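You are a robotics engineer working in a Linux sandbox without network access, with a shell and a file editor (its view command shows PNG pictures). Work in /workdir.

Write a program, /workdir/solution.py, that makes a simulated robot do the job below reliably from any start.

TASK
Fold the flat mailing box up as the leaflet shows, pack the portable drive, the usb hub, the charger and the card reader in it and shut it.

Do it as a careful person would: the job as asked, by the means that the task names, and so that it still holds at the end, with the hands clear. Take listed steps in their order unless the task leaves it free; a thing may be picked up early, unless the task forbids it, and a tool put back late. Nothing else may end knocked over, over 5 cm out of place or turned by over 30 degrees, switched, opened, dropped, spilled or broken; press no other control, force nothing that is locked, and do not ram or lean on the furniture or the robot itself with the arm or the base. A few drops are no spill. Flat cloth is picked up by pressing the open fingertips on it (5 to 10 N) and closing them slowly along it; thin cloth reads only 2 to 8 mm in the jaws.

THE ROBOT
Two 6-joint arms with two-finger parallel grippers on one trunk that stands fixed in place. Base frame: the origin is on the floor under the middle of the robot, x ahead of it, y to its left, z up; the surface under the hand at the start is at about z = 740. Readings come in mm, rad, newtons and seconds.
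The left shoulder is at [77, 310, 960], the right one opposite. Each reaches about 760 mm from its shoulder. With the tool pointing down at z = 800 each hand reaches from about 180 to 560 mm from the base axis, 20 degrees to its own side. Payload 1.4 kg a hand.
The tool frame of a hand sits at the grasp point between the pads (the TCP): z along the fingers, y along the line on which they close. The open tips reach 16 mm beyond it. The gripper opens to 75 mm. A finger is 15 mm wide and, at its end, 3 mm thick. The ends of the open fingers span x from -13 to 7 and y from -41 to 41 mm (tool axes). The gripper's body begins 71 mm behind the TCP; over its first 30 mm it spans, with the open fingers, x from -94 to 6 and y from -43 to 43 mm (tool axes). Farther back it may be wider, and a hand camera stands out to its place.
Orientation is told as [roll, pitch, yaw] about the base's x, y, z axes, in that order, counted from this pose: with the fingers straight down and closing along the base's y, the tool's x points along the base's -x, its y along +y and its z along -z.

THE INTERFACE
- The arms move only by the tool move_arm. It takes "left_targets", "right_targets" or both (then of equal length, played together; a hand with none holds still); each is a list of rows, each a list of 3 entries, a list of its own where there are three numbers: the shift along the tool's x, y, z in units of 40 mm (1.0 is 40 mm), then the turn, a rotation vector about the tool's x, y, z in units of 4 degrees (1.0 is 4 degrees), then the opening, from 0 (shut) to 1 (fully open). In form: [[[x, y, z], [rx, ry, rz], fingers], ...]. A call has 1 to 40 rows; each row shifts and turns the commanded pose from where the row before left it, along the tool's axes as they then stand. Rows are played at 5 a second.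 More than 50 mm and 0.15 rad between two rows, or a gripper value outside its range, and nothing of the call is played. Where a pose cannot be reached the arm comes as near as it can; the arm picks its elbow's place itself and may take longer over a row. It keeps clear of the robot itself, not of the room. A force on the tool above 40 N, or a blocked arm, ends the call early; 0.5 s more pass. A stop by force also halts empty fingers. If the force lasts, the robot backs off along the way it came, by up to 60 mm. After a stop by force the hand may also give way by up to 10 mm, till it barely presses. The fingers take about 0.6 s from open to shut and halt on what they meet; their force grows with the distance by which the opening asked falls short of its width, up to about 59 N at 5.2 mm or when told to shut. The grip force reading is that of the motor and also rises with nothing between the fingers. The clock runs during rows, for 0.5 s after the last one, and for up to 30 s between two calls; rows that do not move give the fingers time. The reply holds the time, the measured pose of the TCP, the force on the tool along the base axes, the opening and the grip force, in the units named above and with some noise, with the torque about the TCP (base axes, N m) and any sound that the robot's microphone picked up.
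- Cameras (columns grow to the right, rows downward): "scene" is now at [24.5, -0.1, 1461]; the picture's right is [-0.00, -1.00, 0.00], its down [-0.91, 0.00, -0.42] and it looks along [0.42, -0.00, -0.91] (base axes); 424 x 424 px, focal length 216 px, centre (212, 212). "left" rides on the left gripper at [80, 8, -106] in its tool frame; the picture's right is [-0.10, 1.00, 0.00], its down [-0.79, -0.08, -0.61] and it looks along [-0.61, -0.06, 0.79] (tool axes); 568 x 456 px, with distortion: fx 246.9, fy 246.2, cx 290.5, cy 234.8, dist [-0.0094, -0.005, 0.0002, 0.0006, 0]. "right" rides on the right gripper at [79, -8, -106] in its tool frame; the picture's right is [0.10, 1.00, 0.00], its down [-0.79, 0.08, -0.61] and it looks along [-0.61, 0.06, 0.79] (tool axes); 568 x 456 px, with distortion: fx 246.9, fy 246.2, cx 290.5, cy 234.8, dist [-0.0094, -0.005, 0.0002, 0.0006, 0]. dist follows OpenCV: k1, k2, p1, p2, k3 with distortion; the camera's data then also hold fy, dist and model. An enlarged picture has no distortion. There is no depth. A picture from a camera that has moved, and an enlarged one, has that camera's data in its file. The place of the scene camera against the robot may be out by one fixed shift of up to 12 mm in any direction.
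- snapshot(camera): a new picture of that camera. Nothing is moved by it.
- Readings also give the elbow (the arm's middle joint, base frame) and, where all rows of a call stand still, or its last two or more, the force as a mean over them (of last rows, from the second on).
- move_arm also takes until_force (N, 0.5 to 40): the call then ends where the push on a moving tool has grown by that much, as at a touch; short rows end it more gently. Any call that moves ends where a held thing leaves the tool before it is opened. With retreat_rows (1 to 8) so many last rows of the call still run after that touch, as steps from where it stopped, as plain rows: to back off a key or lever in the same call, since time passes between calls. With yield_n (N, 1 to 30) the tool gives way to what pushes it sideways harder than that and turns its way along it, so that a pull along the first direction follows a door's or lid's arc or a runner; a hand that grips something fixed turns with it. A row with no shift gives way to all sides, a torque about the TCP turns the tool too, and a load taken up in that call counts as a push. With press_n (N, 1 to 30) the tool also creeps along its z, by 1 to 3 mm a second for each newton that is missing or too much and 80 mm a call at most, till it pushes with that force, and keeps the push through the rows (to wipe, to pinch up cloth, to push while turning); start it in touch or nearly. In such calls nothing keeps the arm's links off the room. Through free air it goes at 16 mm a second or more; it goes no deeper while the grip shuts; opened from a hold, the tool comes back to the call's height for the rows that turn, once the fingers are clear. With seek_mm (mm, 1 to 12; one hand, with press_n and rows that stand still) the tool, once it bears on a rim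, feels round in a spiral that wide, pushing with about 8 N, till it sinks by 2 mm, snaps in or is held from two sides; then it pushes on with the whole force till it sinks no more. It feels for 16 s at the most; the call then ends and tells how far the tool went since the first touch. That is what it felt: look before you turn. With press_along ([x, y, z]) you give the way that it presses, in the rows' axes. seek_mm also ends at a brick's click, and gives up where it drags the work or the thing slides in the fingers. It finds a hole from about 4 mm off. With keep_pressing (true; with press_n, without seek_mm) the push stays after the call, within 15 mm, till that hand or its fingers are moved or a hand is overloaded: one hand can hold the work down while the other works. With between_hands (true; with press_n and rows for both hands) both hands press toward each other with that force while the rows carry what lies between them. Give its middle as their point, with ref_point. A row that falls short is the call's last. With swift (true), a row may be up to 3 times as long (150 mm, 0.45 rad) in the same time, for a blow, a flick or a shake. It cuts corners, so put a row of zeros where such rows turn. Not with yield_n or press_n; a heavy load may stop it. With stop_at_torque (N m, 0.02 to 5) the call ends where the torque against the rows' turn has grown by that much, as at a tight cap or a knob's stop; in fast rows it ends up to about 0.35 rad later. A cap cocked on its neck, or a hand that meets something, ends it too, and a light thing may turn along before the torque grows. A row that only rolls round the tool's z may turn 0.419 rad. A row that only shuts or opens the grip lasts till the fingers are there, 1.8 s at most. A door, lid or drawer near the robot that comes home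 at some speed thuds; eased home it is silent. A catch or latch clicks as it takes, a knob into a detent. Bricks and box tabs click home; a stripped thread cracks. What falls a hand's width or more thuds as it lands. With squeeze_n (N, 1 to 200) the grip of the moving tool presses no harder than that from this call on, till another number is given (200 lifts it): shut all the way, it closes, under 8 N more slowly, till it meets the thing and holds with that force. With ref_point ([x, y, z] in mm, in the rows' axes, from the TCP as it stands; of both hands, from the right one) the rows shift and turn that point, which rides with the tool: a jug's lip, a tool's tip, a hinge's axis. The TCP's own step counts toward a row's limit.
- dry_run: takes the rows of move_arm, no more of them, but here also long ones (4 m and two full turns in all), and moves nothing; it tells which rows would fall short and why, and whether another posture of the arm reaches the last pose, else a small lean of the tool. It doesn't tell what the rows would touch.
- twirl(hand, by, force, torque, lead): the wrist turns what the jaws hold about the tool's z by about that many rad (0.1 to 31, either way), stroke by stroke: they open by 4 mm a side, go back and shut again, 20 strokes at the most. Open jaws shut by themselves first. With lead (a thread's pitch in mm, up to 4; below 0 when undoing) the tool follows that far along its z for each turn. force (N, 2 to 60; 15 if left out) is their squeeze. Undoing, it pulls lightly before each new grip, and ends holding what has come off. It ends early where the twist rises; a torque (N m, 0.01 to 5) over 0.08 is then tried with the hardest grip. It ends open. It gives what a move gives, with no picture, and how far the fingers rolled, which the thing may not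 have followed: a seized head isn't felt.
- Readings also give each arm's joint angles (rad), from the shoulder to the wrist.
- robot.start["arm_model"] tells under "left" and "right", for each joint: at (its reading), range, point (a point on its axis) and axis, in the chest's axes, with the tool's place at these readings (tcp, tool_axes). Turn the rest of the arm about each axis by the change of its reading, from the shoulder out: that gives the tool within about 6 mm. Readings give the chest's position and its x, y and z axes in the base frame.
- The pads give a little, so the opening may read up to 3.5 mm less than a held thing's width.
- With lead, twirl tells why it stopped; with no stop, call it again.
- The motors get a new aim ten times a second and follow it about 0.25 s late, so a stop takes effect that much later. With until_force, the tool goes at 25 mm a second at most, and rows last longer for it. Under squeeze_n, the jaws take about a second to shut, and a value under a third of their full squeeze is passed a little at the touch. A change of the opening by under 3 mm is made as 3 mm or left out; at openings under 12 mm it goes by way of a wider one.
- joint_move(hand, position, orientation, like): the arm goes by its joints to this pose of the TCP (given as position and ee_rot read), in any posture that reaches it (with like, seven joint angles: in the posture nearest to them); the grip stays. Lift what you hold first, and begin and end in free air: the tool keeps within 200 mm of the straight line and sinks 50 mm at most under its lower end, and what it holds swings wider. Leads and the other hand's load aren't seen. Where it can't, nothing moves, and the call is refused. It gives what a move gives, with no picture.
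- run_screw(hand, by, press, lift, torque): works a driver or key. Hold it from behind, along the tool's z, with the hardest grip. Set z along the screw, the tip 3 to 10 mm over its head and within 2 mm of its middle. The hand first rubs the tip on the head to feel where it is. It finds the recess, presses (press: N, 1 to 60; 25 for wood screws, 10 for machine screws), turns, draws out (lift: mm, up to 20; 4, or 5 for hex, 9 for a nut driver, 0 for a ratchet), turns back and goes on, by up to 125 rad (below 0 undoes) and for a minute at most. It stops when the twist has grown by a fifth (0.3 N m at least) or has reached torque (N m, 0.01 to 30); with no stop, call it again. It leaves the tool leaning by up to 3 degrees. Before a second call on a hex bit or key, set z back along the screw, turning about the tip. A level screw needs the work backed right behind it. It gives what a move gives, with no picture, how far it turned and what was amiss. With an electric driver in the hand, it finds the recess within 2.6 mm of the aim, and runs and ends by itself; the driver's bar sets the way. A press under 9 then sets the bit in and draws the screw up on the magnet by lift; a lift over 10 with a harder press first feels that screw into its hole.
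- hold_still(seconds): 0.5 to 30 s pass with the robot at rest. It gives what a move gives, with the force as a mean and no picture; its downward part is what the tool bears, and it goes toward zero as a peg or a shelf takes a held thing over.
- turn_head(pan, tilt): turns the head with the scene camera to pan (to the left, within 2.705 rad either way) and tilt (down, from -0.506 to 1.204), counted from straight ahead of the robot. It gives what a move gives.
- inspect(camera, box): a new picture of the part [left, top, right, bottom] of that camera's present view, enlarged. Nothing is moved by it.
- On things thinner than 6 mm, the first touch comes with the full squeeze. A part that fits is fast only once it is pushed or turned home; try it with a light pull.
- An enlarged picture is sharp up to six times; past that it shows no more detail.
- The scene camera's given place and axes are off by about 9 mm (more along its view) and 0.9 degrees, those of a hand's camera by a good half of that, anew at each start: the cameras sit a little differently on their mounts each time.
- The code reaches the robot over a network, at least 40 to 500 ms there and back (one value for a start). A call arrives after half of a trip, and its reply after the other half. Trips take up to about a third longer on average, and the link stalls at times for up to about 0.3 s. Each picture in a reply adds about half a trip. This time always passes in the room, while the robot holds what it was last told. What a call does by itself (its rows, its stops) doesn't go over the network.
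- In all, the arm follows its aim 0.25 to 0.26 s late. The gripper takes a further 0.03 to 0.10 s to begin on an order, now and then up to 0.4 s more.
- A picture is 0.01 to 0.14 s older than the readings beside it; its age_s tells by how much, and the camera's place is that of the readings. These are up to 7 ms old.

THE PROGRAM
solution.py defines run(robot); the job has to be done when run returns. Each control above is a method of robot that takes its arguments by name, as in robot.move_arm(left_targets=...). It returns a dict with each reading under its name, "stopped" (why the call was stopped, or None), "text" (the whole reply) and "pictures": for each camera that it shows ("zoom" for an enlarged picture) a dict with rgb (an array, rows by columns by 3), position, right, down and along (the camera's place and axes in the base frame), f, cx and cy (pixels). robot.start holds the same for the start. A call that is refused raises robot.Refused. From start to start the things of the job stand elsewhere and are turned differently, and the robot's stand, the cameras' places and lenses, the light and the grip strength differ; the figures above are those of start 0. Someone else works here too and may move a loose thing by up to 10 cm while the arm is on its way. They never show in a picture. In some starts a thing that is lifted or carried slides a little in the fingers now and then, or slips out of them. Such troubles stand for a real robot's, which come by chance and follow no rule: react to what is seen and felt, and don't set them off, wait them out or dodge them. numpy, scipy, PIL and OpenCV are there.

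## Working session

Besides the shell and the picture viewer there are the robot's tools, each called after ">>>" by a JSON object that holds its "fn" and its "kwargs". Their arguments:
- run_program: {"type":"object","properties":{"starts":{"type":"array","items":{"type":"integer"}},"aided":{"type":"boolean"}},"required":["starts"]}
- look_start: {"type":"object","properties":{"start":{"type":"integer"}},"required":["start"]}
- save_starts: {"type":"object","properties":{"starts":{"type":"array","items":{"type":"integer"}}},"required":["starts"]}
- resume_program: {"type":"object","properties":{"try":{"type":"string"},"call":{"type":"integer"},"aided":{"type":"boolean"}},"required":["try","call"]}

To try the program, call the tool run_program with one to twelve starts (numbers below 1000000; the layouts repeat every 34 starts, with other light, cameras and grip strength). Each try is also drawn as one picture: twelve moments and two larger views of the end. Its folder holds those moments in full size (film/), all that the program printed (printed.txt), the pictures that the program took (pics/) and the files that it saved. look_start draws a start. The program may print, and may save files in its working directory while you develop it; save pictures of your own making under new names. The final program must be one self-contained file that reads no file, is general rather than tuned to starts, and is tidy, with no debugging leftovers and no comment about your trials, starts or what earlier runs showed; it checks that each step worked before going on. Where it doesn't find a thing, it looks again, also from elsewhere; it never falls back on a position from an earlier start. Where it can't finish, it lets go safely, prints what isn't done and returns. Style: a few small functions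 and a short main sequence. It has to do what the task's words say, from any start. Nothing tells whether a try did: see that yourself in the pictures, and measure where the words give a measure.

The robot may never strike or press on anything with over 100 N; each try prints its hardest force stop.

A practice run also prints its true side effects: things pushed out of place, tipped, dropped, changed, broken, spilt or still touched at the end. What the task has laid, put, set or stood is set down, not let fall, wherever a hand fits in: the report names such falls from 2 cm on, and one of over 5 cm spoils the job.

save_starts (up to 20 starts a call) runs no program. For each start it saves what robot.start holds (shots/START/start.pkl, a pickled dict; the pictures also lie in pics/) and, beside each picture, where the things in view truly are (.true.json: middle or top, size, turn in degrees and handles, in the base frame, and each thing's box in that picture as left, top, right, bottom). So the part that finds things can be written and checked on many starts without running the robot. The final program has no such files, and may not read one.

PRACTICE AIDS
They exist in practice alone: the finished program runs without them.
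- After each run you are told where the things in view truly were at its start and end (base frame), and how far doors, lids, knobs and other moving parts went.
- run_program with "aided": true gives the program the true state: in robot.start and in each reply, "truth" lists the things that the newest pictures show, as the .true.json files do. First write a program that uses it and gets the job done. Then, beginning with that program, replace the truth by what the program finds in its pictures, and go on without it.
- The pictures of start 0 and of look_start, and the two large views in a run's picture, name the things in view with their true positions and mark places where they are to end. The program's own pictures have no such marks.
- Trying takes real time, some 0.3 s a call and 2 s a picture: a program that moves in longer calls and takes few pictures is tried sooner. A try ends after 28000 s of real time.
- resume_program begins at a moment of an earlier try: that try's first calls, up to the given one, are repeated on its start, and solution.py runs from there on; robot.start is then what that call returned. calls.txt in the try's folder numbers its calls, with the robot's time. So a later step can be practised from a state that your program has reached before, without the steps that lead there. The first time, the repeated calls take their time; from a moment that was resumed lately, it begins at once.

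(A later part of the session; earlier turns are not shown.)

```bash
cd /workdir; cat src/i_lid.py src/j_main.py
```

```text
# ------------------------------------------------------------------------------------ steps 7 and 8

LID_HINGE = vec(71.6, 0, 46.6)
# The lid's slope and the tuck's fold, as the tuck is steered in behind the front wall.
TUCK_PATH = ((29, 65), (28, 78), (28, 90), (27, 101), (26, 103), (22, 103), (19, 101), (16, 101), (13, 97), (10, 92))


def lay_lid_back(rig):
    """Hold the tray by its front wall and press the lid down, so that its flaps can be folded on the table."""
    def on_lid(angle, force, above=0):
        point, normal = on_flap(1, angle, 0, 115, -70)
        return Aim(point + (CARD / 2 + above) * normal, leaning(RIGHT, 15, -25), 0, -force * normal)

    now = rig.box.folds['back'] + 0.6 * rig.box.folds['lid']
    hold_down(rig, LEFT, (-68, 60, RIM + 1), 8, 20, 3)
    rig.swing({RIGHT: on_lid(now + 15, 0, 20)})
    rig.move(RIGHT, *[on_lid(angle, np.clip((now + 3 - angle) / 6, 0, 2.5)) for angle in np.arange(now + 6, 9, -10)],
             on_lid(4, 3), step=10)
    rig.move(RIGHT, on_lid(10, 0), on_lid(25, 0), on_lid(40, 0), step=15, force_step=4)
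    lift_off(rig, LEFT)
    rig.box.folds |= dict(back=13, lid=0)


def sweep(rig, side, crease, inward, axes, force, rest, end):
    """Drive the fingertips round a crease from outside, with as much force as the card turns out to need.

    The push leans towards the crease, which keeps the fingers from slipping over the flap's edge.
    """
    goal, more, radius = None, 0, 26.5
    for _ in range(20):
        off = rig.tip(side) - 0.8 * rig.aim(side).F * [1, 1, 0] - crease
        angle, distance = np.degrees(np.arctan2(off[2], -off @ inward)), np.hypot(off[2], off @ inward)
        if angle > end - 3:
            return
        if goal:
            more = np.clip(0.8 * more + (goal - angle - 4) * 0.08, -1.5, 7)
        goal = min(angle + 16, end + 1)
        size = (force + np.interp(angle, [20, 45], [1.8, 0])) * np.clip(goal / max(rest, 1) - 1, 0.15, 1) + more
        (c, s), (c2, s2) = cos_sin(goal), cos_sin(max(angle + np.interp(angle, [35, 75], [9, 25]), 45))
        push = size * (s2 * inward + c2 * UP) + np.clip((radius - distance) * 0.3, -2, 2) * (s2 * UP - c2 * inward)
        rig.move(side, dict(p=crease + radius * (s * UP - c * inward) + 0.8 * push * [1, 1, 0], F=push, R=axes(goal)),
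                 step=6, force_step=4, slack=40)
    raise Trouble('the flap does not fold')


def fold_flap(rig, side, name, crease, holder, pitch, force, end, turn=0):
    """Slip a finger under a flap of the lid, press the lid on the table and sweep the flap up and over."""
    inward, folded = rot(UP, turn) @ V * -side, rig.box.folds[name] > 20

    def axes(angle):
        return leaning(side, np.interp(angle, [40, 110], [45, 25]), pitch, turn)

    hold = reach_over(rig, -side, *holder, turn)
    beside = Aim(crease - 52 * inward + 3 * UP, axes(0), at=(3, 0, 16))
    under = crease - 30 * inward + touch_table(rig, side, beside, NO_FORCE) * UP
    rig.move(side, dict(p=under - 22 * inward + 6 * UP, F=NO_FORCE), under + 6 * UP, under, step=8, force_step=4)
    rig.move(-side, hold.but(p=hold.p + 30 * UP, F=NO_FORCE))
    rig.move_both({-side: [hold.but(F=-3 * UP)], side: [dict(F=(0.7 * inward + 1.5 * UP) * (not folded))]},
                  step=5, force_step=4)
    rig.move_both({-side: [hold], side: [dict(F=(2 * inward + 3 * UP) * (not folded))]}, force_step=4)
    crease = crease + inward * np.clip((rig.tip(-side) - hold.p) @ inward * 0.7, -5, 5)
    if folded:
        c, s = cos_sin(min(rig.box.folds[name], end) - 12)
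        rig.move(side, dict(p=crease + 27 * (s * UP - c * inward), F=0.7 * inward), step=6)
    sweep(rig, side, crease + UP * CARD / 2, inward, axes, force, rig.box.folds[name] * folded, end)
    if end > 110:
        rig.move(side, dict(p=crease + 27 * inward + 7 * UP, F=-22 * UP), step=4, force_step=3)
        away = [dict(p=crease + 23 * inward + 18 * UP, F=-3 * UP), dict(p=crease + 8 * inward + 32 * UP, F=NO_FORCE),
                crease - 8 * inward + 70 * UP]
    else:
        away = [dict(p=crease - 22 * inward + 20 * UP, F=NO_FORCE), crease - 45 * inward + 22 * UP,
                crease - 55 * inward + 70 * UP]
    rig.move(side, *away, step=12, force_step=5)
    lift_off(rig, -side)
    rig.box.folds[name] = 0.6 * (160 if end > 110 else end)


def fold_wing(rig, side):
    fold_flap(rig, side, ('wing', side), vec(190, 97 * side, 0), ((180, -45 * side, 2), 15, 20, -28), -16, 4.8, 140)


def fold_tuck(rig):
    """The tuck is folded only half way: its spring is what later holds the lid shut."""
    fold_flap(rig, RIGHT, 'tuck', vec(251, 0, 0), ((183, 0, 2), 21, 35, -5), -5, 6.2, 85, turn=90)


def behind_lid(angle, force, behind=0, radius=118, lean=45):
    """The right fingertips on the lid's outer face; the angle counts the back wall's fold and the lid's."""
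    back = np.interp(angle, [0, 20, 98], [0, 14, 90])
    point, normal = on_flap(1, back, angle - back, 45.3 + radius, 0, 45.3)
    return Aim(point - (CARD / 2 + behind) * normal, leaning(RIGHT, lean, -5, 90), 0, force * normal, (3, 0, 16))


def astride_tuck(slope, tuck, share=1):
    """One left finger on the lid, which slopes up by so much, and the other on the tuck."""
    (c, s), (c2, s2) = cos_sin(slope), cos_sin(tuck)
    along, down = vec(-c, 0, s), vec(-s, 0, -c)
    along_tuck, outward = c2 * along + s2 * down, s2 * along - c2 * down
    on_lid = LID_HINGE + 115 * along - 1.3 * down
    across = LID_HINGE + 134 * along + 27 * along_tuck + 1.3 * outward - on_lid
    push = share * 7.4 * np.clip((tuck - 52) / 50, 0, 1)
    force = share * max(0.3, (0.28 - push * (0.027 + 0.134 * c2)) / 0.115) * down - push * outward
    y = across / norm(across)
    z = y * y[2] - UP
    axes = np.c_[np.cross(y, z) / norm(z), y, z / norm(z)]
    return Aim(on_lid + 0.8 * force * [1, 1, 0], axes, norm(across) - 1.5, force, (0, -norm(across) / 2 - 0.75, 16))


def behind_back_wall(force, out=0, height=35):
    return Aim((73 + out - 0.8 * force, 0, height), leaning(RIGHT, 30, -5, 90), 0, -force * U, (0, 2.5, 16))


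def swing_lid_over(rig):
    """The left hand holds the front wall down while the right brings the lid over the tray."""
    now = max(0, lid_angle(rig.box) - 20)
    hold_down(rig, LEFT, (-68, 0, RIM + 1), 10, 35, -5, 90)
    beyond, under = (behind_lid(now, 0, -8 * (now < 5), radius) for radius in (179, 111))
    come_down(rig, RIGHT, beyond, 70)
    rig.move(RIGHT, under, step=15)
    rising = [behind_lid(angle, np.interp(angle, [85, 100], [2, 2.8]), np.interp(angle, [0, 45, 70], [10, 5, 0]))
              for angle in np.arange(now + 20, 121, 10)]
    rig.move(RIGHT, *rising, behind_lid(120, 2.8), step=12)
    rig.move(RIGHT, behind_lid(130, 3, 0, 105, 40), behind_lid(140, 3.6, 0, 85, 40), behind_lid(150, 4, 0, 72, 40),
             step=8)
    rig.box.folds |= dict(back=88, lid=62)
    rig.move(LEFT, dict(F=NO_FORCE), dict(p=(-105, 0, 64), at=TIP), (-125, 0, 125), force_step=5)


def shut_lid(rig):
    """The left hand takes the lid over and steers the tuck in, while the right keeps the box from sliding."""
    swing_lid_over(rig)
    over = astride_tuck(30, 50, 0)
    rig.move(LEFT, over.shifted(20 * UP), over.shifted(4 * UP))
    rig.move_both({LEFT: [astride_tuck(30, 52, 0.5), astride_tuck(29, 54)],
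                   RIGHT: [behind_lid(150, 2, 0, 72, 40), behind_lid(150, 0, 10, 72, 40)]})
    rig.move(RIGHT, (50, 0, 110), behind_back_wall(0, 15, 70), behind_back_wall(0, 8))
    ease = np.zeros(3)
    for slope, tuck in TUCK_PATH:
        aim = astride_tuck(slope, tuck)
        rig.move_both({LEFT: [aim.but(F=aim.F + ease)], RIGHT: [behind_back_wall(aim.F[0] + ease[0])]},
                      step=4, force_step=1, slack=14)
        lag = {side: rig.aim(side).p - rig.tip(side) for side in HANDS}
        ease = np.clip(ease + vec(0.15 * (lag[LEFT] - lag[RIGHT])[0], 0, 0.1 * lag[LEFT][2]), -2, 2)
    rig.box.folds |= dict(lid=80, tuck=85)
    slack = aim.but(p=aim.p - 0.8 * aim.F * [1, 1, 0], F=-1.5 * UP)
    rig.move_both({LEFT: [slack], RIGHT: [behind_back_wall(0, 3)]}, step=4, force_step=2)
    rig.move(RIGHT, behind_back_wall(0, 15, 70), behind_lid(168, 0, 10, 85, 30), behind_lid(170, 3, 0, 85, 30))
    rig.move(LEFT, dict(F=NO_FORCE), slack.p + vec(-40, 0, 20), (-150, 0, 120))
    press_lid_home(rig, 12)


def press_lid_home(rig, force):
    rig.move(RIGHT, behind_lid(175, 6, 0, 85, 30), behind_lid(180, 8, 0, 85, 30), dict(F=-force * UP), step=6)
    lift_off(rig, RIGHT)
    rig.box.folds |= dict(back=88, lid=92)


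def lid_angle(box):
    return box.folds['back'] + box.folds['lid']


def close_box(rig):
    """Shut the lid; one whose tuck is in already needs only a firmer press."""
    if lid_angle(rig.box) < 160:
        shut_lid(rig)
    else:
        come_down(rig, RIGHT, behind_lid(165, 0, 10, 85, 30))
        press_lid_home(rig, 18)


# ------------------------------------------------------------------------------------ the job

ROOMY, TURNING, TURNED = vec(345, -10, 0), vec(345, 25, -45), vec(380, 60, -90)


def ensure(rig, what, is_done, act, unknown=(), tries=4):
    """Do a step and look at its result; do it again if it did not work."""
    for _ in range(tries):
        if not is_done():
            attempt(rig, what, act, unknown)
    if not is_done():
        raise GiveUp(what)


def keep_at(rig, *way):
    def is_there():
        return norm((rig.box.place - way[-1])[:2]) < 12 and abs(rig.box.place[2] - way[-1][2]) < 5
    ensure(rig, 'sliding the box into place', is_there, lambda: slide_box(rig, *way))


def fold_tray(rig, first, work):
    """Steps 1 to 6 of the leaflet."""
    box, folds = rig.box, rig.box.folds
    for side in (first, -first):
        clear_way(rig, first, work)
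        ensure(rig, 'folding the side walls up', lambda: side_is_up(box, side), lambda: fold_side(rig, side),
               [('side', side), ('front ear', side), ('back ear', side)], 6)
        clear_way(rig, first, work)
        keep_at(rig, work)
    for side in HANDS:
        ears = [('front ear', side), ('back ear', side)]
        ensure(rig, 'folding the ears in', lambda: all(ear_is_in(box, *ear) for ear in ears),
               lambda: fold_ears(rig, side), [*ears, ('side', side)])
        keep_at(rig, work)
    ensure(rig, 'folding the front wall up', lambda: folds['front'] > 18, lambda: raise_front(rig), ['front'])
    keep_at(rig, work)
    ensure(rig, 'rolling the inner wall over', lambda: is_rolled(box), lambda: roll_front(rig), WALLS)
    folds |= TRAY
    clear_way(rig, first, work)
    ensure(rig, 'folding the back wall up', lambda: folds['back'] > 28, lambda: raise_back(rig), ['back', 'lid'])


def shut_box(rig):
    """Steps 7 and 8 of the leaflet."""
    folds = rig.box.folds
    keep_at(rig, ROOMY)
    ensure(rig, 'laying the lid back', lambda: folds['back'] < 22, lambda: lay_lid_back(rig), ['back', 'lid'])
    for side in HANDS:
        ensure(rig, 'folding the lid wings', lambda: folds['wing', side] > 86, lambda: fold_wing(rig, side),
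               [('wing', side), 'back'])
    keep_at(rig, TURNING, TURNED)
    ensure(rig, 'folding the tuck flap', lambda: folds['tuck'] > 36, lambda: fold_tuck(rig), ['tuck', 'back'])
    ensure(rig, 'shutting the lid', lambda: lid_angle(rig.box) > 176, lambda: close_box(rig), ['back', 'lid'], 5)


def run(robot):
    rig = Rig(robot)
    stages = {'finding the box': lambda: calibrate(rig),
              'folding the tray': lambda: fold_tray(rig, *choose_work(rig)),
              'packing the devices': lambda: pack(rig),
              'shutting the box': lambda: shut_box(rig)}
    for done, stage in enumerate(stages.values()):
        try:
            stage()
        except Exception as reason:
            print(f'Gave up at: {reason}. Not done: {", ".join(list(stages)[done:])}.')
            rig.let_go()
            return
    print('The box is folded, packed and shut.')
```

View /workdir/runs/120_start23/film.png

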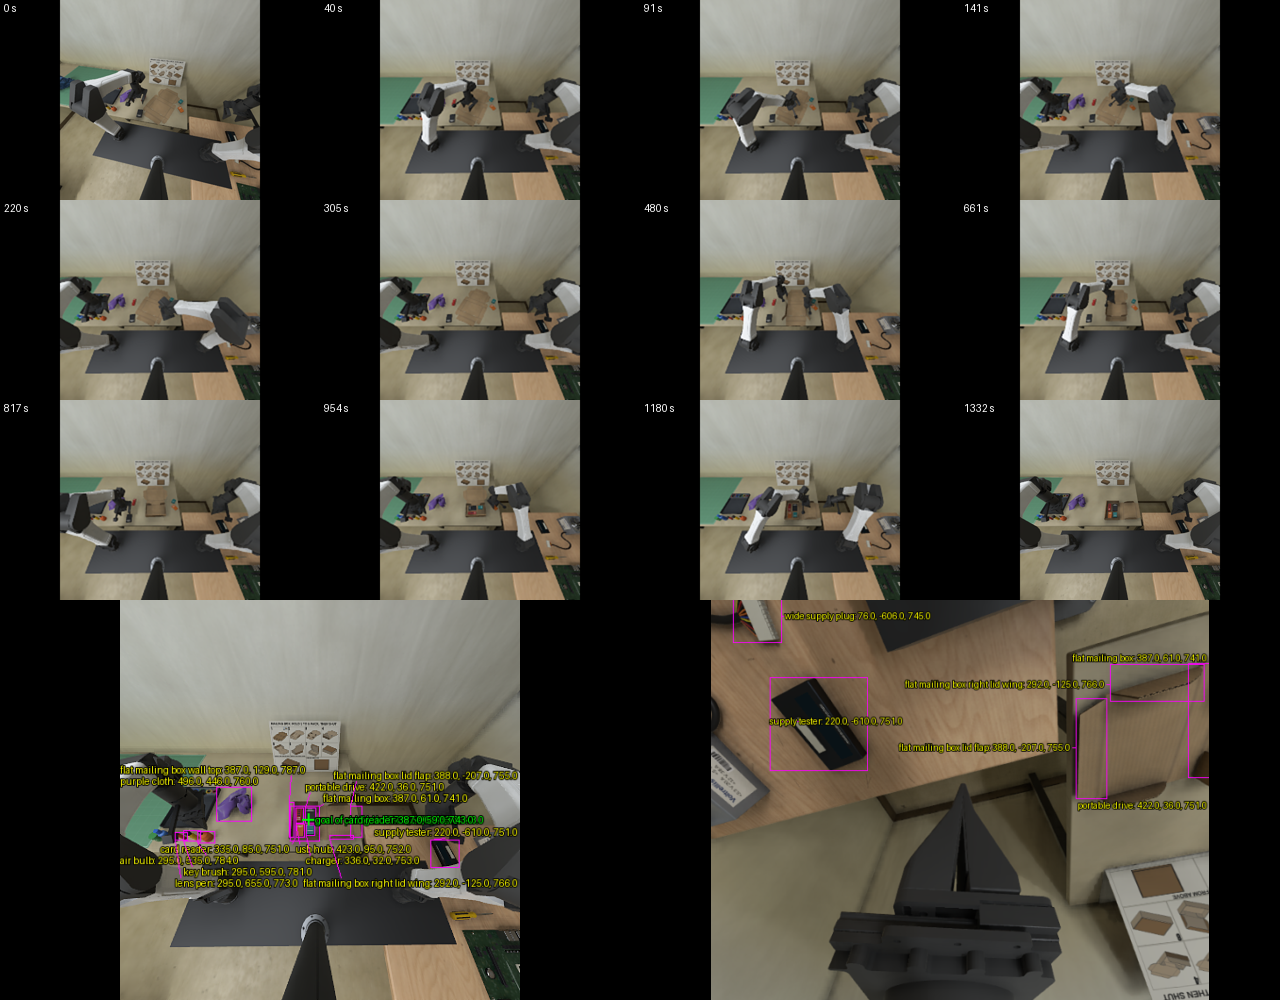

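```bash
cd /workdir; cat src/a_base.py src/b_arm.py src/d_rig.py
```

```text
"""Fold the flat mailing box as the leaflet shows, pack the four devices in it and shut it.

Lengths are in mm, forces in N and angles in degrees (joint angles in rad). The box frame has its
origin on the table under the middle of the base panel, u towards the lid, v to the left and z up.
A hand, and the side of the box that it works on, is named by the sign of v.
"""
import itertools
from contextlib import suppress
from dataclasses import dataclass, field, replace
from functools import cached_property, lru_cache

import cv2
import numpy as np
from scipy.ndimage import convolve1d, map_coordinates, maximum_filter1d, minimum_filter1d
from scipy.optimize import least_squares
from scipy.spatial import cKDTree
from scipy.spatial.transform import Rotation

LEFT, RIGHT = 1, -1
HANDS = {LEFT: 'left', RIGHT: 'right'}
TABLE = 740.0
CARD = 2.6
U, V, UP = np.eye(3)
DOWN = np.diag([-1.0, 1.0, -1.0])
TIP = np.array([0.0, 0.0, 16.0])
NO_FORCE = np.zeros(3)


class Trouble(Exception):
    """A step did not go as planned; the hands let go and the robot looks again."""


class GiveUp(Exception):
    """A step cannot be done; the message names it."""


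# ------------------------------------------------------------------------------------ geometry

def vec(*values):
    return np.array(values, float)


def norm(x):
    return float(np.linalg.norm(x))


def cos_sin(angle):
    return np.cos(np.radians(angle)), np.sin(np.radians(angle))


def rot(axis, angle=1.0):
    """Rotation by the rotation vector axis * angle."""
    return cv2.Rodrigues(np.radians(np.asarray(axis, float) * angle))[0]


def turn_between(first, second):
    """Rotation vector from one set of axes to another, told in the first."""
    return np.degrees(Rotation.from_matrix(first.T @ second).as_rotvec())


def frame(place):
    """Origin and axes of a thing that stands on the table at (x, y, yaw)."""
    return vec(place[0], place[1], TABLE), rot(UP, place[2])


def placed(place, points):
    origin, axes = frame(place)
    return origin + np.asarray(points, float) @ axes.T


def seen_from(place, points):
    origin, axes = frame(place)
    return (points - origin) @ axes


def tool(lean=0, pitch=0, yaw=0):
    """Axes of a hand that points down, its wrist leant towards +v and pitched towards +u."""
    return rot(U, -lean) @ rot(UP, yaw) @ rot(V, pitch) @ DOWN


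def climb(score, start, steps, halvings):
    """Maximise a score one number at a time, with steps that shrink."""
    best, top = np.array(start, float), score(start)
    for scale in 0.5 ** np.arange(halvings + 1):
        for _ in range(8):
            before = top
            for step in np.r_[np.diag(steps), -np.diag(steps)] * scale:
                while (value := score(best + step)) > top:
                    best, top = best + step, value
            if top == before:
                break
    return best, top


@dataclass
class Aim:
    """Where the point `at` of a hand is to be, with what axes, opening and force on the work."""
    p: np.ndarray
    R: np.ndarray
    g: float = 0.0
    F: np.ndarray = field(default_factory=NO_FORCE.copy)
    at: np.ndarray = field(default_factory=TIP.copy)

    def __post_init__(self):
        self.p, self.F, self.at = vec(*self.p), vec(*self.F), vec(*self.at)

    def but(self, **changes):
        if 'at' in changes and 'p' not in changes:
            changes['p'] = self.p + self.R @ (vec(*changes['at']) - self.at)
        return replace(self, **changes)

    def shifted(self, shift):
        return self.but(p=self.p + shift)

    def out_of(self, place):
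        """The same aim in the base frame, if it is told in the frame of a place."""
        axes = frame(place)[1]
        return self.but(p=placed(place, self.p), R=axes @ self.R, F=axes @ self.F)

    def into(self, place):
        axes = frame(place)[1]
        return self.but(p=seen_from(place, self.p), R=axes.T @ self.R, F=axes.T @ self.F)


def interpolate(start, goals, step=30, turn=6, force_step=2.5):
    """Aims in small steps through goals; a goal is an aim, a dict of changes or a point."""
    way = [start]
    for goal in goals:
        if not isinstance(goal, Aim):
            goal = way[-1].but(**goal) if isinstance(goal, dict) else way[-1].but(p=goal)
        last = way[-1].but(at=goal.at)
        shift, spin, more = goal.p - last.p, turn_between(last.R, goal.R), goal.F - last.F
        size = max(norm(shift) / step, norm(spin) / turn, norm(more) / force_step)
        count = max(1, int(np.ceil(size - 1e-6)))
        way += [goal.but(p=last.p + shift * k, R=last.R @ rot(spin, k), F=last.F + more * k)
                for k in np.arange(1, count + 1) / count]
    return way[1:]


# ------------------------------------------------------------------------------------ the arms

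LOW = vec(-2.5, -1.536, 0.45, -1.536, -1.536, -2.059)
HIGH = vec(2.5, 2.059, 3.054, 1.536, 1.536, 2.059)
STIFFNESS = vec(80, 80, 80, 10, 10, 10) * 1000
FRICTION = np.radians([0.25, 0.7, 0.5, 0.35, 0.35, 0.3])
LINKS = (((20, 0, 0), V, 0), ((0, 0, 264), V, -90), ((245, 0, 60), V, -90),
         ((0, 0, -74), U, 0), ((0, 0, 0), UP, 0))
WRIST = vec(-44, 0, -166.3)
SHOULDER_PLATE = (163, 843)
# Likely size of an arm's errors: joint zeros, base shift and turn, camera shift and turn, sag.
ERROR_SIZE = np.r_[2, 2, 2, 6, 6, 6, 30, 30, 30, 1, 1, 1, 5, 5, 6, 0.8, 0.8, 0.8,
                   0.01, 0.15, 0.3, 1, 1, 1]


@lru_cache(maxsize=64)
def hand_balls(opening):
    """Balls (x, y, z, radius in tool axes) that outline the fingers, their body and the camera."""
    finger = [(x, opening / 2 + 1.5 + 0.1 * back, 15 - back, 2.5 + 0.1 * back)
              for back in range(0, 81, 10) for x in np.linspace(4, -5 - back, 2 + back // 15)]
    body = [(x, y, -80, 9) for x in np.linspace(-86, -2, 6) for y in (7, 22, 37)]
    half = np.array(finger + body)
    return np.r_[half, half * [1, -1, 1, 1], [(82, 0, -108, 25), (45, 0, -130, 12)]]


class Arm:
    """Kinematics of one arm, the errors of its readings, and what it was last told."""

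    def __init__(self, side, start):
        self.side, self.name = side, HANDS[side]
        self.base = vec(*start['chest position']) + vec(60, 300 * side, 0)
        self.errors = np.zeros(len(ERROR_SIZE))
        self.mount = View(start['pictures'][self.name]).pose_in(*self.read(start))
        self.take_up(start, start[self.name + '_opening'])

    def read(self, reply):
        axes = Rotation.from_euler('xyz', reply[self.name + '_ee_rot']).as_matrix() @ DOWN
        return vec(*reply[self.name + '_position']), axes

    def take_up(self, reply, opening):
        """Go on from the measured pose."""
        self.told = (*self.read(reply), min(opening, 75))
        self.rest_at(self.joints(*self.read(reply)))

    def rest_at(self, joints):
        p, axes = self.true_pose(joints)
        self.aim = Aim(p + axes @ TIP, axes, self.told[2])
        self.last, self.drag = joints, np.zeros(6)

    def chain(self, joints):
        """Tool place, tool axes, joint points and joint axes."""
        p, turned = self.base, rot(UP, np.degrees(joints[0]))
        points, axes = [p], [UP]
        for (offset, axis, zero), angle in zip(LINKS, np.degrees(joints[1:])):
            p = p + turned @ offset
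            points.append(p)
            axes.append(turned @ axis)
            turned = turned @ rot(axis, angle + zero)
        return p + turned @ WRIST, turned @ DOWN, np.array(points), np.array(axes)

    def joints(self, p, axes):
        """Joint angles for a tool pose; beyond reach the elbow comes out past its end."""
        wrist = p - axes @ DOWN @ WRIST - self.base
        swing = np.arctan2(wrist[1], wrist[0])
        hand = rot(UP, -np.degrees(swing)) @ axes @ DOWN
        pitch = np.arctan2(hand[0, 2], hand[2, 2])
        x, z = np.hypot(*wrist[:2]) - 20 + 74 * np.sin(pitch), wrist[2] + 74 * np.cos(pitch)
        upper, fore = 264, np.hypot(245, 60)
        bend = np.arccos(np.clip((x * x + z * z - upper ** 2 - fore ** 2) / (2 * upper * fore), -1, 1))
        lift = np.arctan2(x, z) - np.arctan2(fore * np.sin(bend), upper + fore * np.cos(bend))
        elbow = bend + np.arctan2(60, 245)
        return vec(swing, lift, elbow, pitch - lift - elbow + np.pi,
                   np.arcsin(np.clip(-hand[1, 2], -1, 1)), np.arctan2(hand[1, 0], hand[1, 1]))

    def load(self, joints):
        """Gravity's torque on each joint (N m), less its usual value."""
        p, hand, points, axes = self.chain(joints)
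        middles = [*(points[1:4] + points[2:5]) / 2, points[4] + 10 * hand[:, 2],
                   p + hand @ vec(-30, 0, -95)]
        levers = np.array(middles)[:, None] - points
        torques = (axes[:, 0] * levers[..., 1] - axes[:, 1] * levers[..., 0]) * np.tri(5, 6, 1)
        return -9.81e-3 * vec(1.4, 1.0, 0.45, 0.4, 0.75) @ torques - vec(0, 10, 5, 0, 0, 0)

    def true_pose(self, joints, errors=None, load=None):
        """Where the tool really is when the motors read these angles."""
        errors = self.errors if errors is None else errors
        load = self.load(joints) if load is None else load
        p, axes = self.chain(joints + np.radians(errors[:6] + errors[18:] * load))[:2]
        middle, skew = vec(400, 0, TABLE), rot(errors[9:12])
        return middle + skew @ (p - middle) + errors[6:9], skew @ axes

    def true_mount(self, errors=None):
        errors = self.errors if errors is None else errors
        return self.mount[0] + errors[12:15], rot(errors[15:18]) @ self.mount[1]

    def true_camera(self, joints, errors=None, load=None):
        (p, axes), (at, looks) = self.true_pose(joints, errors, load), self.true_mount(errors)
        return p + axes @ at, axes @ looks

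    def solve(self, aim):
        """Motor angles that put the hand at an aim, and how far beyond them its force lies."""
        middle, skew = vec(400, 0, TABLE), rot(self.errors[9:12])
        p = middle + skew.T @ (aim.p - aim.R @ aim.at - middle - self.errors[6:9])
        true = self.joints(p, skew.T @ aim.R)
        joints = true - np.radians(self.errors[:6] + self.errors[18:] * self.load(true))
        p, hand, points, axes = self.chain(joints)
        give = np.cross(axes, p + hand @ aim.at - points) @ aim.F / STIFFNESS
        room = min(np.min([joints - LOW, HIGH - joints, joints + give - LOW, HIGH - joints - give]),
                   true[2] - LOW[2])
        return joints, give, room

    def can(self, aim, spare=0.06, gap=0):
        """Whether the joints reach an aim with the hand a gap clear of the robot's shoulder plate."""
        joints, give, room = self.solve(aim)
        if room < spare:
            return False
        (p, axes), balls = self.chain(joints + give)[:2], hand_balls(aim.g)
        x, _, z = (p + balls[:, :3] @ axes.T).T - balls[:, 3] - gap
        return not np.any((x < SHOULDER_PLATE[0]) & (z < SHOULDER_PLATE[1]))

    def commands(self, way):
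        """Poses to tell for a row of aims, making up for the joints' softness and friction."""
        solved = [self.solve(aim) for aim in way]
        if min(room for _, _, room in solved) < 0.02:
            raise Trouble(f'the {self.name} hand cannot reach')
        poses = []
        for aim, (joints, give, _) in zip(way, solved):
            self.drag = np.clip(self.drag + 4 * (joints - self.last), -FRICTION, FRICTION)
            self.last, self.aim = joints, aim
            poses.append((*self.chain(joints + give + self.drag)[:2], aim.g))
        return poses

    def swing(self, joints, opening):
        """Poses to tell for going straight by the joints."""
        start = self.joints(*self.told[:2])
        travel = norm(self.chain(joints)[0] - self.told[0])
        count = int(max(np.abs(joints - start).max() / 0.08, travel / 38)) + 1
        return [(*self.chain(start + (joints - start) * (k + 1) / count)[:2], opening)
                for k in range(count)]

    def rows(self, poses, step=48, turn=8.4):
        """Rows of move_arm through poses, each with the pose that it ends in."""
        rows, (p, axes, _) = [], self.told
        for goal, goal_axes, opening in poses:
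            for aim in interpolate(Aim(p, axes), [Aim(goal, goal_axes)], step, turn):
                row = [(axes.T @ (aim.p - p) / 40).tolist(), (turn_between(axes, aim.R) / 4).tolist(),
                       float(np.clip(opening / 75, 0, 1))]
                p, axes = aim.p, aim.R
                rows.append((row, (p, axes, opening)))
        return rows


# ------------------------------------------------------------------------------------ the robot

WORLD = vec(0, 0, 0)


class Rig:
    """The robot and the box. Aims are told in the box frame unless another place is given."""

    def __init__(self, robot):
        self.robot, self.reply = robot, robot.start
        self.arms = {side: Arm(side, robot.start) for side in HANDS}
        self.box = Box(WORLD)
        self.scene = View(robot.start['pictures']['scene'])
        self.scene_fix = np.zeros(3), np.eye(3)
        self.clicks = 0

    def joints(self, side):
        return self.arms[side].joints(*self.arms[side].read(self.reply))

    def opening(self, side):
        return self.reply[HANDS[side] + '_opening']

    def aim(self, side):
        return self.arms[side].aim.into(self.box.place)

    def tip(self, side):
        """Where the aimed point of a hand has got to."""
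        p, axes = self.arms[side].true_pose(self.joints(side))
        return seen_from(self.box.place, p + axes @ self.arms[side].aim.at)

    def can(self, side, *aims):
        return all(self.arms[side].can(aim.out_of(self.box.place)) for aim in aims)

    def clears_body(self, side, aims):
        """Whether a way through aims in the base frame is clear of the robot's body; near it, the robot is asked."""
        arm = self.arms[side]
        if all(arm.can(aim, 0, 45) for aim in aims):
            return True
        joints = [sum(arm.solve(aim.shifted(-3 * U))[:2]) for aim in aims]
        poses = arm.swing(joints[0], aims[0].g)[-28:] + [(*arm.chain(j)[:2], aim.g) for j, aim in zip(joints, aims)]
        rows = [row for row, _ in arm.rows(poses, 900, 180)]
        return 'body' not in self.robot.dry_run(**{arm.name + '_targets': rows})['text']

    def first_reachable(self, side, aims, rise=60):
        for aim in aims:
            way = aim.but(p=aim.p + rise * UP, F=NO_FORCE), aim
            if self.can(side, *way) and self.clears_body(side, [aim.out_of(self.box.place) for aim in way]):
                return aim
        raise Trouble(f'the {HANDS[side]} hand cannot reach')

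    def play(self, poses, **options):
        """Move hands through poses; one that has fewer rows waits at its last."""
        rows = {side: self.arms[side].rows(own) for side, own in poses.items()}
        count = max(map(len, rows.values()))
        for own in rows.values():
            (_, _, fingers), end = own[-1]
            own += [([[0, 0, 0], [0, 0, 0], fingers], end)] * (count - len(own))
        for first in range(0, count, 40):
            targets = {}
            for side, own in rows.items():
                targets[HANDS[side] + '_targets'] = [row for row, _ in own[first:first + 40]]
                self.arms[side].told = own[first:first + 40][-1][1]
            self.reply = self.robot.move_arm(**targets, **options)
            self.clicks += self.reply['text'].count('click')
            halted = [arm for arm in self.arms.values()
                      if self.reply['stopped'] or f'{arm.name} hand out of reach' in self.reply['text']]
            for arm in halted:
                arm.take_up(self.reply, arm.told[2])
            if halted:
                raise Trouble(self.reply['stopped'] or 'a pose was out of reach')

    def move_both(self, goals, step=30, turn=6, force_step=2.5, slack=25, **options):
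        """Take each hand through its goals, all in the same time."""
        ways = {side: interpolate(self.aim(side), own, step, turn, force_step) for side, own in goals.items()}
        count = max(map(len, ways.values()))
        ways = {side: [way[(k * len(way) - 1) // count].out_of(self.box.place) for k in range(1, count + 1)]
                for side, way in ways.items()}
        self.play({side: self.arms[side].commands(way) for side, way in ways.items()}, **options)
        for side in goals:
            if norm(self.aim(side).p - self.tip(side)) > slack:
                raise Trouble(f'the {HANDS[side]} hand is not where it should be')

    def move(self, side, *goals, **options):
        self.move_both({side: goals}, **options)

    def swing_joints(self, goals):
        """Go by the joints, through free air; goals are pairs of joint angles and opening."""
        self.play({side: self.arms[side].swing(*goal) for side, goal in goals.items()})
        for side, (joints, _) in goals.items():
            self.arms[side].rest_at(joints)

    def swing(self, aims):
        solved = {side: self.arms[side].solve(aim.out_of(self.box.place)) for side, aim in aims.items()}
        if min(room for _, _, room in solved.values()) < 0.02:
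            raise Trouble('a hand cannot reach')
        self.swing_joints({side: (solved[side][0], aim.g) for side, aim in aims.items()})
        for side, aim in aims.items():
            self.arms[side].aim = aim.out_of(self.box.place)

    def park(self, *sides):
        """Take the hands out of the scene camera's way."""
        goals = {}
        for side in sides or HANDS:
            arm, home = self.arms[side], vec(250, 390 * side, 985)
            if norm(arm.told[0] - home) > 1:
                goals[side] = arm.joints(home, tool(yaw=20 * side)), arm.told[2]
        if goals:
            self.swing_joints(goals)

    def set_down(self, side):
        """Lower a hand that grips something till it touches."""
        p, axes = self.arms[side].read(self.reply)
        if self.arms[side].told[2] == 0 and self.opening(side) > 1.5:
            with suppress(Trouble):
                self.play({side: [(p - depth * UP, axes, 0) for depth in range(0, 66, 5)]}, until_force=6)

    def let_go(self):
        """Set down what is held, open the grip, draw back along the fingers and make the commands known again."""
        for side, arm in self.arms.items():
            self.set_down(side)
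            p, axes = arm.read(self.reply)
            width = self.opening(side)
            opening = arm.told[2] if width < 1.5 else 75 if width < 20 else min(75, width + 12)
            back = p - 50 * axes[:, 2]
            way = [(p, axes, opening)] * 4 + [(back, axes, opening), (back + 70 * UP, axes, opening)]
            if p[2] < TABLE + 200:
                with suppress(Trouble):
                    self.play({side: way}, squeeze_n=200)
            with suppress(self.robot.Refused):
                self.reply = self.robot.joint_move(
                    hand=arm.name, position=self.reply[arm.name + '_position'],
                    orientation=self.reply[arm.name + '_ee_rot'], like=self.reply[arm.name + '_joint angles'])
            arm.take_up(self.reply, opening)
        with suppress(Trouble):
            self.park()

    def scene_view(self, points=None):
        """A picture of the scene camera, enlarged to the points if any are given."""
        self.park()
        if points is None:
            view = self.scene = View(self.robot.snapshot(camera='scene')['pictures']['scene'])
        else:
            pixels, size = self.scene.project(points), len(self.scene.light)
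            half = min(np.ptp(pixels, axis=0).max() / 2 + 12, size / 2)
            middle = np.clip((pixels.min(0) + pixels.max(0)) / 2, half, size - half)
            part = [int(x) for x in (*(middle - half), *(middle + half))]
            view = View(self.robot.inspect(camera='scene', box=part)['pictures']['zoom'])
        view.camera = view.camera[0] + self.scene_fix[0], self.scene_fix[1] @ view.camera[1]
        return view

    def hand_view(self, side):
        self.reply = self.robot.hold_still(seconds=0.5)
        view = View(self.robot.snapshot(camera=HANDS[side])['pictures'][HANDS[side]])
        view.camera = self.arms[side].true_camera(self.joints(side))
        return view

    def look(self, *unknown):
        """Find the box again, and the angles of the creases named."""
        for wide in (False, True, False, False):
            before = Box(self.box.place, self.box.folds)
            view = self.scene_view(table_corners() if wide else np.concatenate(self.box.solids()))
            if self.box.fit(view, unknown, wide) < 0.45:
                self.box.place = before.place
                self.box.folds |= before.folds
            elif norm(self.box.place - before.place) < 25:
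                return view
        raise GiveUp('finding the box')


def table_corners():
    return np.array(list(itertools.product((200, 700), (-410, 410), [TABLE])))


def attempt(rig, what, act, unknown=()):
    """Try a step, let go if it goes wrong, and look at the box afterwards."""
    try:
        act()
    except (Trouble, rig.robot.Refused) as trouble:
        print(f'{what}: {trouble}')
        rig.let_go()
    rig.look(*unknown)
```

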